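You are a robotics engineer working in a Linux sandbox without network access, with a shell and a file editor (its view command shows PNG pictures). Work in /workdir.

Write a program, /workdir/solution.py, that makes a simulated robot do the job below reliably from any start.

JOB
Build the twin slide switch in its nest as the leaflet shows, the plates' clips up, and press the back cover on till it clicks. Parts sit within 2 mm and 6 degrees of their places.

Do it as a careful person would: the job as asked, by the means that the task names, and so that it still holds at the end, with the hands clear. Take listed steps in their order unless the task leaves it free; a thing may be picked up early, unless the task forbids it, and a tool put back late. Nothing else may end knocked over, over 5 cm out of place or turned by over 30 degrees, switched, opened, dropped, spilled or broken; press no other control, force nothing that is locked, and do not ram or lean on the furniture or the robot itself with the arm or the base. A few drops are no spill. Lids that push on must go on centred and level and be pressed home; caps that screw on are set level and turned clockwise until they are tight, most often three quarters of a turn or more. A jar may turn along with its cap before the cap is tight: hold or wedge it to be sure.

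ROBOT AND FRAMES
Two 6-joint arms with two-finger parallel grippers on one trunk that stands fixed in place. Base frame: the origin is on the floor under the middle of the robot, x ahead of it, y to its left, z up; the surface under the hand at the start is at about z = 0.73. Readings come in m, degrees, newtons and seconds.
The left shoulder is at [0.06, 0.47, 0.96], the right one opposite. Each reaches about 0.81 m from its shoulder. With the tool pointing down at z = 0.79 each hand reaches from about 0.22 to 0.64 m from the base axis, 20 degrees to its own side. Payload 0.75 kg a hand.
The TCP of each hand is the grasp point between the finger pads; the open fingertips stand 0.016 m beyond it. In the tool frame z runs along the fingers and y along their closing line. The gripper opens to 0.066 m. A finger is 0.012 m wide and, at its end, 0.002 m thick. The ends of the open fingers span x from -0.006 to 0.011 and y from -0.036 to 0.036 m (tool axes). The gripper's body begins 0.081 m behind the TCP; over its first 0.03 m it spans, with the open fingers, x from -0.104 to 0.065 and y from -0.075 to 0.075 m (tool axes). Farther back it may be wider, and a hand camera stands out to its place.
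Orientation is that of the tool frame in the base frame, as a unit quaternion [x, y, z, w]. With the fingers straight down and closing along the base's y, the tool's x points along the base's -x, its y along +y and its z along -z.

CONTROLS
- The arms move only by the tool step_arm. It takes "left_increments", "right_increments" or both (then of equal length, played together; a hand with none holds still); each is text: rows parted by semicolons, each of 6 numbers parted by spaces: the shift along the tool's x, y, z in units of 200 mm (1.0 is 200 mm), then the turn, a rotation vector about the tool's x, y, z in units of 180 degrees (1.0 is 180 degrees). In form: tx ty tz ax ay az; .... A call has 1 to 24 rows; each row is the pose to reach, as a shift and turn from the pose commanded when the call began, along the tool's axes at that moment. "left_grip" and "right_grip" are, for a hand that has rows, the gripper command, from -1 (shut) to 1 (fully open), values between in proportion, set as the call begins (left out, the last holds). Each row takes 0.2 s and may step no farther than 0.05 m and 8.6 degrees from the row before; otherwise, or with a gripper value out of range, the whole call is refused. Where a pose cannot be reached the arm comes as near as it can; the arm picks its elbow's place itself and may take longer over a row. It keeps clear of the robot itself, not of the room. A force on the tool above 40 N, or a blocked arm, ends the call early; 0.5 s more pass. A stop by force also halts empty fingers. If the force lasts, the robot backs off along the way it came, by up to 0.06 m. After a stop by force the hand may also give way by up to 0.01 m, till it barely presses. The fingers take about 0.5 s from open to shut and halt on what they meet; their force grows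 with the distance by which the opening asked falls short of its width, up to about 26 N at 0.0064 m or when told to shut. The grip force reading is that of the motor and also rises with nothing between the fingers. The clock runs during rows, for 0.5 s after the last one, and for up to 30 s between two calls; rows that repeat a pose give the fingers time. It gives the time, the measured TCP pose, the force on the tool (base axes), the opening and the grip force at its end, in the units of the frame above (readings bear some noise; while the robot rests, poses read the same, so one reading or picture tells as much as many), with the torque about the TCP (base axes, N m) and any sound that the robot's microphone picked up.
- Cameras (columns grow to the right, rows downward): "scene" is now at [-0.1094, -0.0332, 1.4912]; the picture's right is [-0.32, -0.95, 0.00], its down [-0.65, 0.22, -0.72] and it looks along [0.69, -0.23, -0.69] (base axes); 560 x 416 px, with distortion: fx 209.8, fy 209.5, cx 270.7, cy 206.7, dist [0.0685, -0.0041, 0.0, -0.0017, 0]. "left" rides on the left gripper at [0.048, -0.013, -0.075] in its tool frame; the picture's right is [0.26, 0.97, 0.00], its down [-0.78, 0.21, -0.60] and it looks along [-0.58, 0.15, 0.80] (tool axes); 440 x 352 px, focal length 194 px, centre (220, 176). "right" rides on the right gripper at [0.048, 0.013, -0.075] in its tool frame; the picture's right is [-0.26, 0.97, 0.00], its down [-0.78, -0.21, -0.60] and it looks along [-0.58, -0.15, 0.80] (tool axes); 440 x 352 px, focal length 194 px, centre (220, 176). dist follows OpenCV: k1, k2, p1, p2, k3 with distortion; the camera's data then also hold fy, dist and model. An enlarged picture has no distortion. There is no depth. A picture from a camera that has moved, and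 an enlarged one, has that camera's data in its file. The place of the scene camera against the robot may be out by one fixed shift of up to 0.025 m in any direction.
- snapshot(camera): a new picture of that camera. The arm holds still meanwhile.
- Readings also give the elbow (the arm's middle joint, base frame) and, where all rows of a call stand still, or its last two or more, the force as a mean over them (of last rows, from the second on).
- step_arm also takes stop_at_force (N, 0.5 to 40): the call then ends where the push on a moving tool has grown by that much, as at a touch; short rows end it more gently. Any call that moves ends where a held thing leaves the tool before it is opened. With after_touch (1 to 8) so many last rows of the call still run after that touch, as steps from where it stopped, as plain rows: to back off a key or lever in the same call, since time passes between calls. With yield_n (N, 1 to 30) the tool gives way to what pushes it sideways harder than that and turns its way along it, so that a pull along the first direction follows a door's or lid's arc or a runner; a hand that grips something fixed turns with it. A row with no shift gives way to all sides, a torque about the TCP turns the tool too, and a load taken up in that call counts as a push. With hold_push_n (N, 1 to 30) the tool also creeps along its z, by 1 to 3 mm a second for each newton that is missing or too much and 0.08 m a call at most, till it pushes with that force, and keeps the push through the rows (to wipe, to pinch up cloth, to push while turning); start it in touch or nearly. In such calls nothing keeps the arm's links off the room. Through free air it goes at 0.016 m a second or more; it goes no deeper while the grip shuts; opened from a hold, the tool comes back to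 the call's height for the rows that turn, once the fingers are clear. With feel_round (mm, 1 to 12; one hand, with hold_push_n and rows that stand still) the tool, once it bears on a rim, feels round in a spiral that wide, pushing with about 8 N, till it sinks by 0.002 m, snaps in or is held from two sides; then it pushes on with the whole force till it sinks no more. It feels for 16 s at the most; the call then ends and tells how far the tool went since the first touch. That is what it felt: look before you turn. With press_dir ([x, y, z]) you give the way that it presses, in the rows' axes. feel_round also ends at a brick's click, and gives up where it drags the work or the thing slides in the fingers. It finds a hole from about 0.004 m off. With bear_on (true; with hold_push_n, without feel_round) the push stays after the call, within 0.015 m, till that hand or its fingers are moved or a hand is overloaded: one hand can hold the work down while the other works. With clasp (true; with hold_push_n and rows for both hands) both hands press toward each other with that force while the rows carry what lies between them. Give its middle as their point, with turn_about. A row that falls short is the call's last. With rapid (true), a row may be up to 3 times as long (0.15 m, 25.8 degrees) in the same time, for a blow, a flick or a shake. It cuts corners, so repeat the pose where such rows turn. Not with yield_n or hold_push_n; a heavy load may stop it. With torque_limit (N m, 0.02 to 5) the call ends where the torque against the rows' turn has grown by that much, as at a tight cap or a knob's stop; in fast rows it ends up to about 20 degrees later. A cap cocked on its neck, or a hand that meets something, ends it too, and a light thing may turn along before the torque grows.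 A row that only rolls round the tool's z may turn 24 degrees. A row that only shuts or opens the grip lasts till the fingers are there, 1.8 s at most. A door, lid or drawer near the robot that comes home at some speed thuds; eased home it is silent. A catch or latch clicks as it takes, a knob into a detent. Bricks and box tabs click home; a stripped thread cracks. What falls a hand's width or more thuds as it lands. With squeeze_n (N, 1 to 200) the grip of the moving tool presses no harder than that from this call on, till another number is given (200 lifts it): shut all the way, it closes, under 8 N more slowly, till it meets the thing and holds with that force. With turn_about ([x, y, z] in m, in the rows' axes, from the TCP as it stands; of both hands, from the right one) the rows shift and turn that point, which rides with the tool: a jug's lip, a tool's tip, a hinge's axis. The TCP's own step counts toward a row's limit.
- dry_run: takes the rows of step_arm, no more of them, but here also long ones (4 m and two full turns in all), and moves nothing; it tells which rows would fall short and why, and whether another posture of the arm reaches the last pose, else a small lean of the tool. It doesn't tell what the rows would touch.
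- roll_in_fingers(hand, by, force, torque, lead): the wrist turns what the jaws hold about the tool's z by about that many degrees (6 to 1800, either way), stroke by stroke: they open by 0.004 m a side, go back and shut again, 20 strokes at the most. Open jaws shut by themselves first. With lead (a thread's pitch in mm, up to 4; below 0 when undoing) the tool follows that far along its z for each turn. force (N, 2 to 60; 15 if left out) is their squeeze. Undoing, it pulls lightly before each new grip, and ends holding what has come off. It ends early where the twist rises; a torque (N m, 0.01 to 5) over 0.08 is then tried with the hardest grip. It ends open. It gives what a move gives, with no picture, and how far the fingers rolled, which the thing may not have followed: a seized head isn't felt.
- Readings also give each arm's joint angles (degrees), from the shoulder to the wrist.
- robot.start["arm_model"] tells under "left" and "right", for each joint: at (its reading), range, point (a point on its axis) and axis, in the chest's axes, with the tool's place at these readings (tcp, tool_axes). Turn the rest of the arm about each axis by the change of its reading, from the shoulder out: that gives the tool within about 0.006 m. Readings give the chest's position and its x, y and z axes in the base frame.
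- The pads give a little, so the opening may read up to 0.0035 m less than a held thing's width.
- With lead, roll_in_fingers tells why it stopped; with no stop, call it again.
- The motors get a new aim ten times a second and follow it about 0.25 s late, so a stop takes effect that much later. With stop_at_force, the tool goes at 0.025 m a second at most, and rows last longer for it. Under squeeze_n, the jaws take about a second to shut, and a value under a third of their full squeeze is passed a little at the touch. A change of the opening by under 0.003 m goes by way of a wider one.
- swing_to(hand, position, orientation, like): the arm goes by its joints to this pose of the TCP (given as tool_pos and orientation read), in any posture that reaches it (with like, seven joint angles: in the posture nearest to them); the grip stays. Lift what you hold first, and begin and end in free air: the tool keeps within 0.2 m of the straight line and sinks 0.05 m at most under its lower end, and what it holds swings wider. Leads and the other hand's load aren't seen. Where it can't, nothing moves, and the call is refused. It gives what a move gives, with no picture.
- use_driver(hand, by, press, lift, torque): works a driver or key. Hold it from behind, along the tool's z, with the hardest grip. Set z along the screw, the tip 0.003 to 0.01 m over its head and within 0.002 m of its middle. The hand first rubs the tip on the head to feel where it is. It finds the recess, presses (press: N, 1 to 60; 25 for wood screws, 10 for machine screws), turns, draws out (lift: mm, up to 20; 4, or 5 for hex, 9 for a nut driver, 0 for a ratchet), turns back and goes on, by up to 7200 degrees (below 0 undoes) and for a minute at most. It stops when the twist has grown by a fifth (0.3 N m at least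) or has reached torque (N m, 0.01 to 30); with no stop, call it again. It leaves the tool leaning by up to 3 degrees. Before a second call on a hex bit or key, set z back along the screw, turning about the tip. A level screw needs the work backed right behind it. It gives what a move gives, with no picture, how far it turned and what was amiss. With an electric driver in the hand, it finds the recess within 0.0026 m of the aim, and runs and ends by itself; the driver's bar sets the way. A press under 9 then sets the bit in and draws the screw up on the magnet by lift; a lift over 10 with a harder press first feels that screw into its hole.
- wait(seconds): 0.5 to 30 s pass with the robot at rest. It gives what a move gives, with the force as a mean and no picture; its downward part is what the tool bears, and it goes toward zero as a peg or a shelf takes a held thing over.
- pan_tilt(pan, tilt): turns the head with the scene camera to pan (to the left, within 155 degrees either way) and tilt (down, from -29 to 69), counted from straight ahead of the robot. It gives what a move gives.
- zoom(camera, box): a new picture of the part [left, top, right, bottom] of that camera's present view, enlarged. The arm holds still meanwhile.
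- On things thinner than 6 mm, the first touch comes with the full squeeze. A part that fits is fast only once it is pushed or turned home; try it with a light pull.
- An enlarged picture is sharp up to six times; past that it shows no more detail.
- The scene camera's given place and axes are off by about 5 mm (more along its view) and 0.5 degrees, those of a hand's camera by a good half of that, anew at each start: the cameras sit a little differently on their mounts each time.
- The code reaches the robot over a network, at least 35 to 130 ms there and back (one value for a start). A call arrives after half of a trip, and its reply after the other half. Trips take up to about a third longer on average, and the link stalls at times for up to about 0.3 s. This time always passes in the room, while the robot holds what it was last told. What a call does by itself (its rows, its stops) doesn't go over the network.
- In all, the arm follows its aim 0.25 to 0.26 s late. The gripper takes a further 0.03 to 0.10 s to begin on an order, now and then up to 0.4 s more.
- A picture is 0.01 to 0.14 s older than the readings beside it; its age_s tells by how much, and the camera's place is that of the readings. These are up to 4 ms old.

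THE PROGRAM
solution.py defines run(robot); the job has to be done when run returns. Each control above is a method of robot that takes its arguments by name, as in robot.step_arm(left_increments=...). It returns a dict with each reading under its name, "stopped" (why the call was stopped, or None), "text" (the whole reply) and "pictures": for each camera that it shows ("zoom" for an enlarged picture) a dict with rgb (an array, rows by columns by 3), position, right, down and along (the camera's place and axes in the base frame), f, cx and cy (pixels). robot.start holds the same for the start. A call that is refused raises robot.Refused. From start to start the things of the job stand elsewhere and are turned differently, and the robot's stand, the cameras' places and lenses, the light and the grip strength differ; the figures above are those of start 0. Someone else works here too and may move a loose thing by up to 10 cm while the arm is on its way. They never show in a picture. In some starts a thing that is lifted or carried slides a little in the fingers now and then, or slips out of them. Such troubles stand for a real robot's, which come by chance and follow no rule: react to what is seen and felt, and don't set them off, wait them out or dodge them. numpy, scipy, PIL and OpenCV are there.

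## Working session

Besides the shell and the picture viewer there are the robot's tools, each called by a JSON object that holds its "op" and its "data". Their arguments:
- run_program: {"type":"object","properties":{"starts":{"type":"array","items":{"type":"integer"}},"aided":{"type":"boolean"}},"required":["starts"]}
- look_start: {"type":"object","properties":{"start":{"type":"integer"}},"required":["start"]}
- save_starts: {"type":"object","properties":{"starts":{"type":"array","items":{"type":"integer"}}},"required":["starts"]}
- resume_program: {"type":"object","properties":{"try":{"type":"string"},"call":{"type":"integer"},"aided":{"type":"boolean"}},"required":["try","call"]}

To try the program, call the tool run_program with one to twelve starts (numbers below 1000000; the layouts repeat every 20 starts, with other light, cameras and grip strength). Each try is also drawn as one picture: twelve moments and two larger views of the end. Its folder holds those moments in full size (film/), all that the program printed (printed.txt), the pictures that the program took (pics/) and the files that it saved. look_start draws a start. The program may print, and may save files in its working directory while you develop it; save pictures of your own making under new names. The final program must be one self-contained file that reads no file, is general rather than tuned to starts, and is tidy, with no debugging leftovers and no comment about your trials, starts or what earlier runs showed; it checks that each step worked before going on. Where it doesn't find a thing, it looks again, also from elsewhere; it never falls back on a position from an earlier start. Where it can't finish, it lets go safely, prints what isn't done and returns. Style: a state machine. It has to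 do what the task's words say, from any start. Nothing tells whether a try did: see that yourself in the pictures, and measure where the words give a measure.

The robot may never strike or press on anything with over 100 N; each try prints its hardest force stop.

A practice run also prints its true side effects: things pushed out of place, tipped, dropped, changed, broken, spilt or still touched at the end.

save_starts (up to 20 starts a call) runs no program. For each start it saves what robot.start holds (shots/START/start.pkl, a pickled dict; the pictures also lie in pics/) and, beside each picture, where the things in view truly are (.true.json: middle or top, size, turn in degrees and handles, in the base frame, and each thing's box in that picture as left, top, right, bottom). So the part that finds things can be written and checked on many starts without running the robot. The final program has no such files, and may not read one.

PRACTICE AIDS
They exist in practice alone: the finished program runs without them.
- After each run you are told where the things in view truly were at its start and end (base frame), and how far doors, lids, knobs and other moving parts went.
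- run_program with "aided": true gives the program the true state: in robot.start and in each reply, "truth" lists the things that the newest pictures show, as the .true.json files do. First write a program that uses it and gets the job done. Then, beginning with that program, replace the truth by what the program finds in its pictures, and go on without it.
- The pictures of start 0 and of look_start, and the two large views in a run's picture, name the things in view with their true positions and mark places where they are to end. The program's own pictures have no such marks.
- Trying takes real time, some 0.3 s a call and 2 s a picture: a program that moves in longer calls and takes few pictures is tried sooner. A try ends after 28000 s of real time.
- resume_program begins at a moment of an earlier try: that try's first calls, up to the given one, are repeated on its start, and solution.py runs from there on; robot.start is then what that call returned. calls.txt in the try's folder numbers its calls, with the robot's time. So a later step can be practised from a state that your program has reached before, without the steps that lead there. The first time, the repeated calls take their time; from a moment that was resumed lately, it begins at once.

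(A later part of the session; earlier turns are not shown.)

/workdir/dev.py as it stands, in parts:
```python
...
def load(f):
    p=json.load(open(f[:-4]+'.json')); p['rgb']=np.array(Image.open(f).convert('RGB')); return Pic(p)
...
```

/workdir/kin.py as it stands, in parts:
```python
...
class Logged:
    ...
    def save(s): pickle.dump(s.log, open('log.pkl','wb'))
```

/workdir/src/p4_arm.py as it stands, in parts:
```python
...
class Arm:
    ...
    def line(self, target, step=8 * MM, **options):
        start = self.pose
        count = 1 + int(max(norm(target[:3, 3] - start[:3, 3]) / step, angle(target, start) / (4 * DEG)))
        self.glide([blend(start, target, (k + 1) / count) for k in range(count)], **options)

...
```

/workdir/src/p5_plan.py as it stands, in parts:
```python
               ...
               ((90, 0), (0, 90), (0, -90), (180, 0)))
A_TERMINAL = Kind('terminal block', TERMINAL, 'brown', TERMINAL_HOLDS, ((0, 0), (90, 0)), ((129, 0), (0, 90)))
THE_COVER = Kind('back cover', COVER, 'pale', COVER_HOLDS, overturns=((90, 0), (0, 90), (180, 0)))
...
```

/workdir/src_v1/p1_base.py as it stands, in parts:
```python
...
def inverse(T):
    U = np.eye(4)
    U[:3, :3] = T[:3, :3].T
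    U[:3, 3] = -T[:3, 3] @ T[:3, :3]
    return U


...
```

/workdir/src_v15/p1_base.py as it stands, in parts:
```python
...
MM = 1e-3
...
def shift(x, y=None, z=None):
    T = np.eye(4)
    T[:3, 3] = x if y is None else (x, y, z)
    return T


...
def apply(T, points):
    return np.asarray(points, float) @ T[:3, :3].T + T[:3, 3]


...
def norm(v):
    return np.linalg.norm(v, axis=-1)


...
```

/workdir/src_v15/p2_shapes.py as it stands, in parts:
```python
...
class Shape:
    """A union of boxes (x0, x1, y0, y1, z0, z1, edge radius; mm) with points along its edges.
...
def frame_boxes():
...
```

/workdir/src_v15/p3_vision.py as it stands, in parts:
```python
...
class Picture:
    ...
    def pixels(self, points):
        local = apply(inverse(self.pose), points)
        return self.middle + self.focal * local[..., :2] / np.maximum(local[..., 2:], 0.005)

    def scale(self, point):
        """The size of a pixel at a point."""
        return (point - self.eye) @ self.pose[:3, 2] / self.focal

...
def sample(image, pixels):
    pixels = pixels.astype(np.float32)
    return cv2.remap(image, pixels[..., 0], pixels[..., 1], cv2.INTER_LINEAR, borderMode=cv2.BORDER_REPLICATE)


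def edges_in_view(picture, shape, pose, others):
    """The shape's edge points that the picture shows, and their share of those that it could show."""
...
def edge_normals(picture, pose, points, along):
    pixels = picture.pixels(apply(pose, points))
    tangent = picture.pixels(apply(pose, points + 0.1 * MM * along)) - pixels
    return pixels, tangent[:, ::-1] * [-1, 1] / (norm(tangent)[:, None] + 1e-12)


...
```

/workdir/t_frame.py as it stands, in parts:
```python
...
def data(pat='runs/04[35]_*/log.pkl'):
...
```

```bash
cd /workdir && export OMP_NUM_THREADS=1 OPENBLAS_NUM_THREADS=1 && cat > c_.py <<'E'
from t_frame import *
# per edge group: mean normalised contrast as a function of (model shift along x) - truth
FINE=Shape(frame_boxes(),0.7)
shifts=np.arange(-3,3.01,.1)
out=[]
for run,n,st,pic,mid,oth,t,d in data():
    if st not in (('switch','ENGAGE'),('switch','INSPECT'),('switch','ALIGN'),('terminal','ALIGN')): continue
    F=d['FRAME','fit']['pose']; now=apply(inverse(mid),F[:3,3])[:2]/MM; F=mid@shift(0,now[1]*MM,0)
    pts,al,w,_=edges_in_view(pic,FINE,F,oth)
    k=np.abs(al[:,0])<.5; pts,al,w=pts[k],al[k],w[k]
    px,nr=edge_normals(pic,F,pts,al); mv=pic.pixels(apply(F,pts+MM*X))-px
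    L=px[:,None]+mv[:,None]*shifts[:,None]
    a,b=(sample(pic.smooth,L+s*nr[:,None]) for s in (-.5,.5))
    out.append(dict(run=run,n=n,st=st,t=t,now=now,pts=pts/MM,al=al,w=w,gain=(mv*nr).sum(1)*pic.scale(F[:3,3])/MM,con=(norm(a-b)/np.sqrt((a+b).mean(2)/200+.1)).astype(np.float16),sgn=((b-a).mean(2)/np.sqrt((a+b).mean(2)/200+.1)).astype(np.float16),eye=apply(inverse(mid),pic.eye)/MM))
pickle.dump(out,open('/tmp/fr.pkl','wb')); print(len(out))
E
time python3 c_.py; cat > b_.py <<'E'
import pickle,numpy as np,cv2
from PIL import Image
D=pickle.load(open('/tmp/fr.pkl','rb')); shifts=np.arange(-3,3.01,.1)
def groups(d):
    p,al,w=d['pts'],d['al'],d['w']; ax=np.abs(p[:,0]); vert=np.abs(al[:,2])>.5
    return {'ribend vert out':(abs(ax-12.5)<1)&vert&(w==1),'ribend top out':(abs(ax-12.5)<1)&~vert&(p[:,2]>15)&(w==1),'ribend top in':(abs(ax-12.5)<1)&~vert&(p[:,2]>15)&(w<1),
      'wall top outer':(abs(ax-26.8)<.7)&~vert&(p[:,2]>15)&(w==1),'wall top outer(face seen)':(abs(ax-26.8)<.7)&~vert&(p[:,2]>15)&(w<1),'wall top inner out':(abs(ax-24.4)<.7)&~vert&(p[:,2]>15)&(w==1),'wall top inner':(abs(ax-24.4)<.7)&~vert&(p[:,2]>15)&(w<1),
      'flange':(ax>29)&~vert&(p[:,2]>3),'wall foot in':(abs(ax-24.2)<.2)&~vert&(p[:,2]<5),'wall vert':(ax>24)&(ax<27.5)&vert&(w==1)}
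if __name__=='__main__':
  ims=[]
  for g in groups(D[0]):
    rows=[];rs=[]
    for d in D:
        k=groups(d)[g]
        for side in (-1,1):
            kk=k&(d['pts'][:,0]*side>0)
            if kk.sum()<3: continue
            u=np.arange(-2,2.01,.1)
            rows.append(np.interp(d['t'][0]+side*u,shifts,np.sqrt(d['con'][kk].astype(float)).mean(0)))
            rs.append(np.interp(d['t'][0]+side*u,shifts,np.tanh(d['sgn'][kk].astype(float)/10).mean(0)))
    im=np.full((300,410,3),255,np.uint8); cv2.line(im,(200,0),(200,300),(200,200,200)); cv2.line(im,(0,150),(410,150),(200,200,200))
    for r in rows[::8]: cv2.polylines(im,[np.c_[np.arange(41)*10,300-r*35].astype(np.int32)],False,(190,190,240),1,cv2.LINE_AA)
    if rows:
        cv2.polylines(im,[np.c_[np.arange(41)*10,300-np.mean(rows,0)*35].astype(np.int32)],False,(0,0,200),2,cv2.LINE_AA)
        cv2.polylines(im,[np.c_[np.arange(41)*10,150-np.mean(rs,0)*150].astype(np.int32)],False,(200,0,0),2,cv2.LINE_AA)
    cv2.putText(im,'%s %d'%(g,len(rows)),(3,14),0,.5,(0,0,0),1); ims.append(im)
  ims+=[ims[0]*0]*2
  Image.fromarray(np.vstack([np.hstack(ims[k:k+4]) for k in (0,4,8)])).save('/tmp/m.png')
E
python3 b_.py
```

```text
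295
real	0m12.446s
user	0m12.173s
sys	0m0.186s
```

View /tmp/m.png

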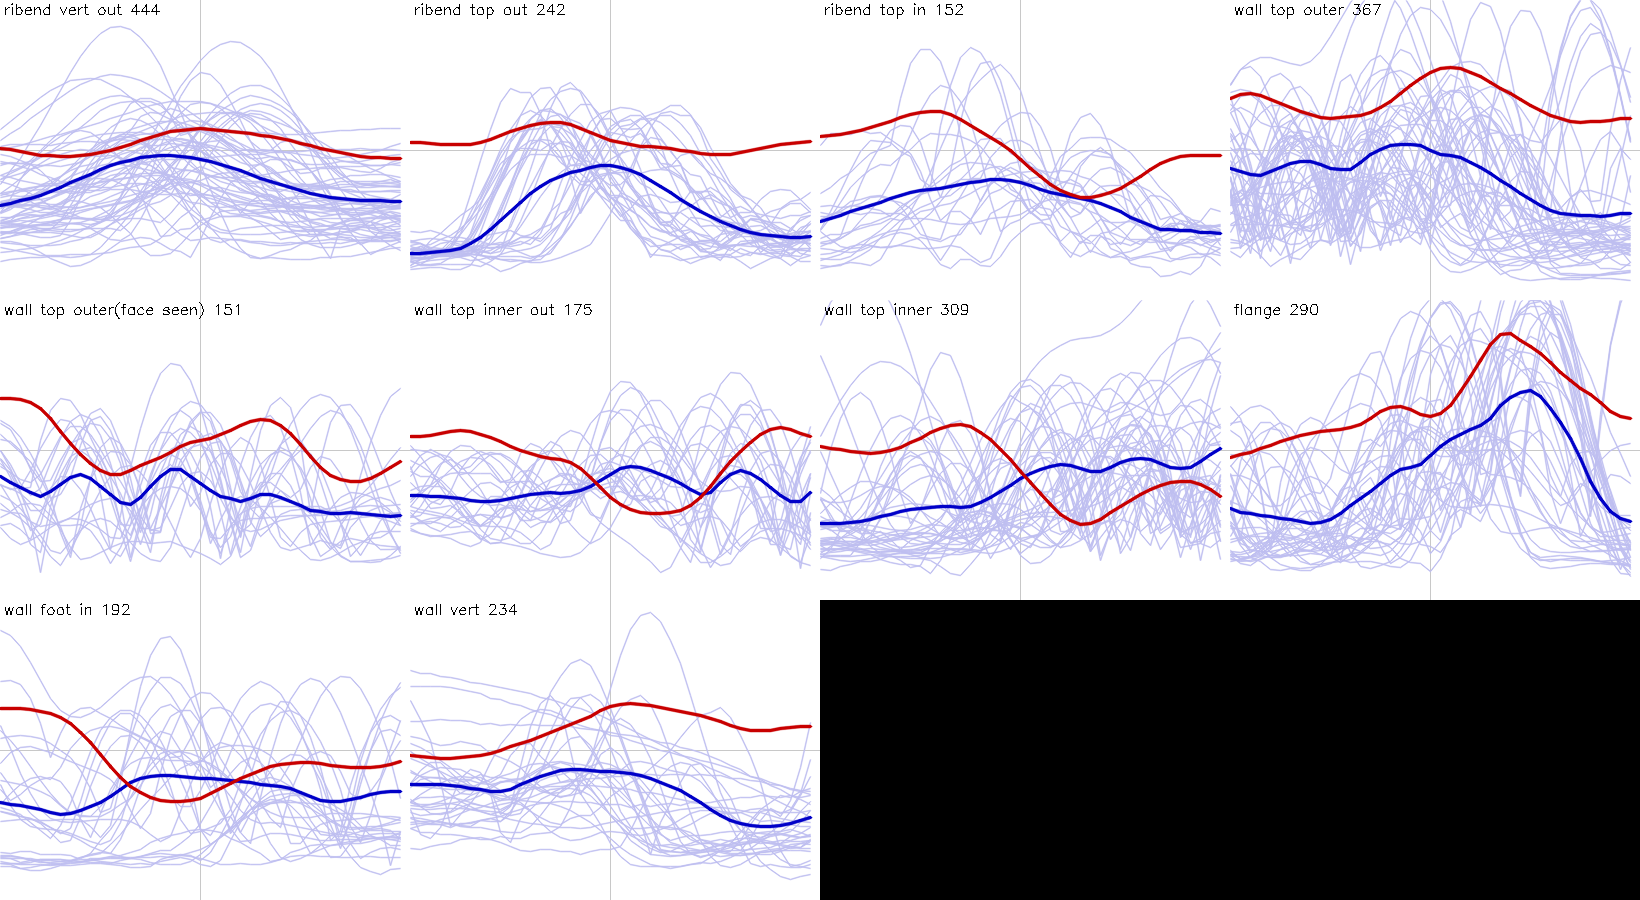

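```bash
cd /workdir && ls && cat build.sh && wc -l src/*
```

```text
__pycache__
a_.py
an1.py
an10.py
an11.py
an12.py
an13.py
an14.py
an15.py
an16.py
an17.py
an18.py
an19.py
an2.py
an20.py
an21.py
an22.py
an23.py
an24.py
an3.py
an4.py
an5.py
an6.py
an7.py
an8.py
an9.py
b_.py
big.py
body.py
brief.py
build.sh
c_.py
ch.py
clips.py
cmp.py
cover_map.py
crop.py
d2.py
dev.py
dims.py
dr.py
drift.py
drops.py
ed.py
ev.py
fake.py
fin.py
fit1.py
fit2.py
fl.py
k2.py
kin.py
lib0.py
lips.py
mk_hand.py
mont.py
multi.py
mv.py
notes.py
pics
pl.py
pr.py
replay.py
runs
seats.py
shots
show.py
sl.py
slides.py
solution.py
solution_044.py.bak
src
src_v1
src_v10
src_v11
src_v12
src_v13
src_v14
src_v15
src_v2
src_v3
src_v4
src_v5
src_v6
src_v7
src_v8
src_v9
start0
t1.py
t_blank.py
t_face.py
t_first.py
t_first2.py
t_first3.py
t_first4.py
t_frame.py
t_hand.py
t_lip.py
t_lip2.py
t_lip3.py
t_loc.py
t_nudge.py
t_route.py
t_rv.py
t_sc.py
t_sq.py
t_survey.py
t_sv.py
thaw.py
tl.py
tr.py
tt.py
unused.py
upsets.py
upsets2.py
vis.py
#!/bin/bash
# ./build.sh final | dev [EXTRA] | test FILE | resume RUN CALL [EXTRA [STATE]]
cd /workdir
case $1 in
 final) cat src/p[1-9]*.py | grep -v '#DBG$' > solution.py;;
 dev) cat src/p[1-9]*.py $2 src/devhook.py src/devjob.py > solution.py;;
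 test) cat src/p[1-9]*.py $2 src/devhook.py src/devjob.py > solution.py;;
 resume) python3 - $2 $3 $5 > /tmp/resume.py <<'P'
import pickle,sys,base64,json
from PIL import Image
L=pickle.load(open(f'runs/{sys.argv[1]}/log.pkl','rb'))
n,name,blob=[s for s in L['states'] if s[0]==int(sys.argv[2])][0]
V=L.get('views')
print('\nRESUME =',repr((sys.argv[3] if len(sys.argv)>3 else name,base64.b64encode(blob).decode(),V)))
print('resuming',name,file=sys.stderr)
P
  cat src/p[1-9]*.py $4 /tmp/resume.py src/devhook.py src/devjob.py > solution.py;;
esac
python3 -m py_compile solution.py && wc solution.py
    64 src/devhook.py
    39 src/devjob.py
    84 src/p1_base.py
   143 src/p2_shapes.py
   335 src/p3_vision.py
   288 src/p4_arm.py
   428 src/p5_plan.py
   591 src/p6_job.py
  1972 total
```

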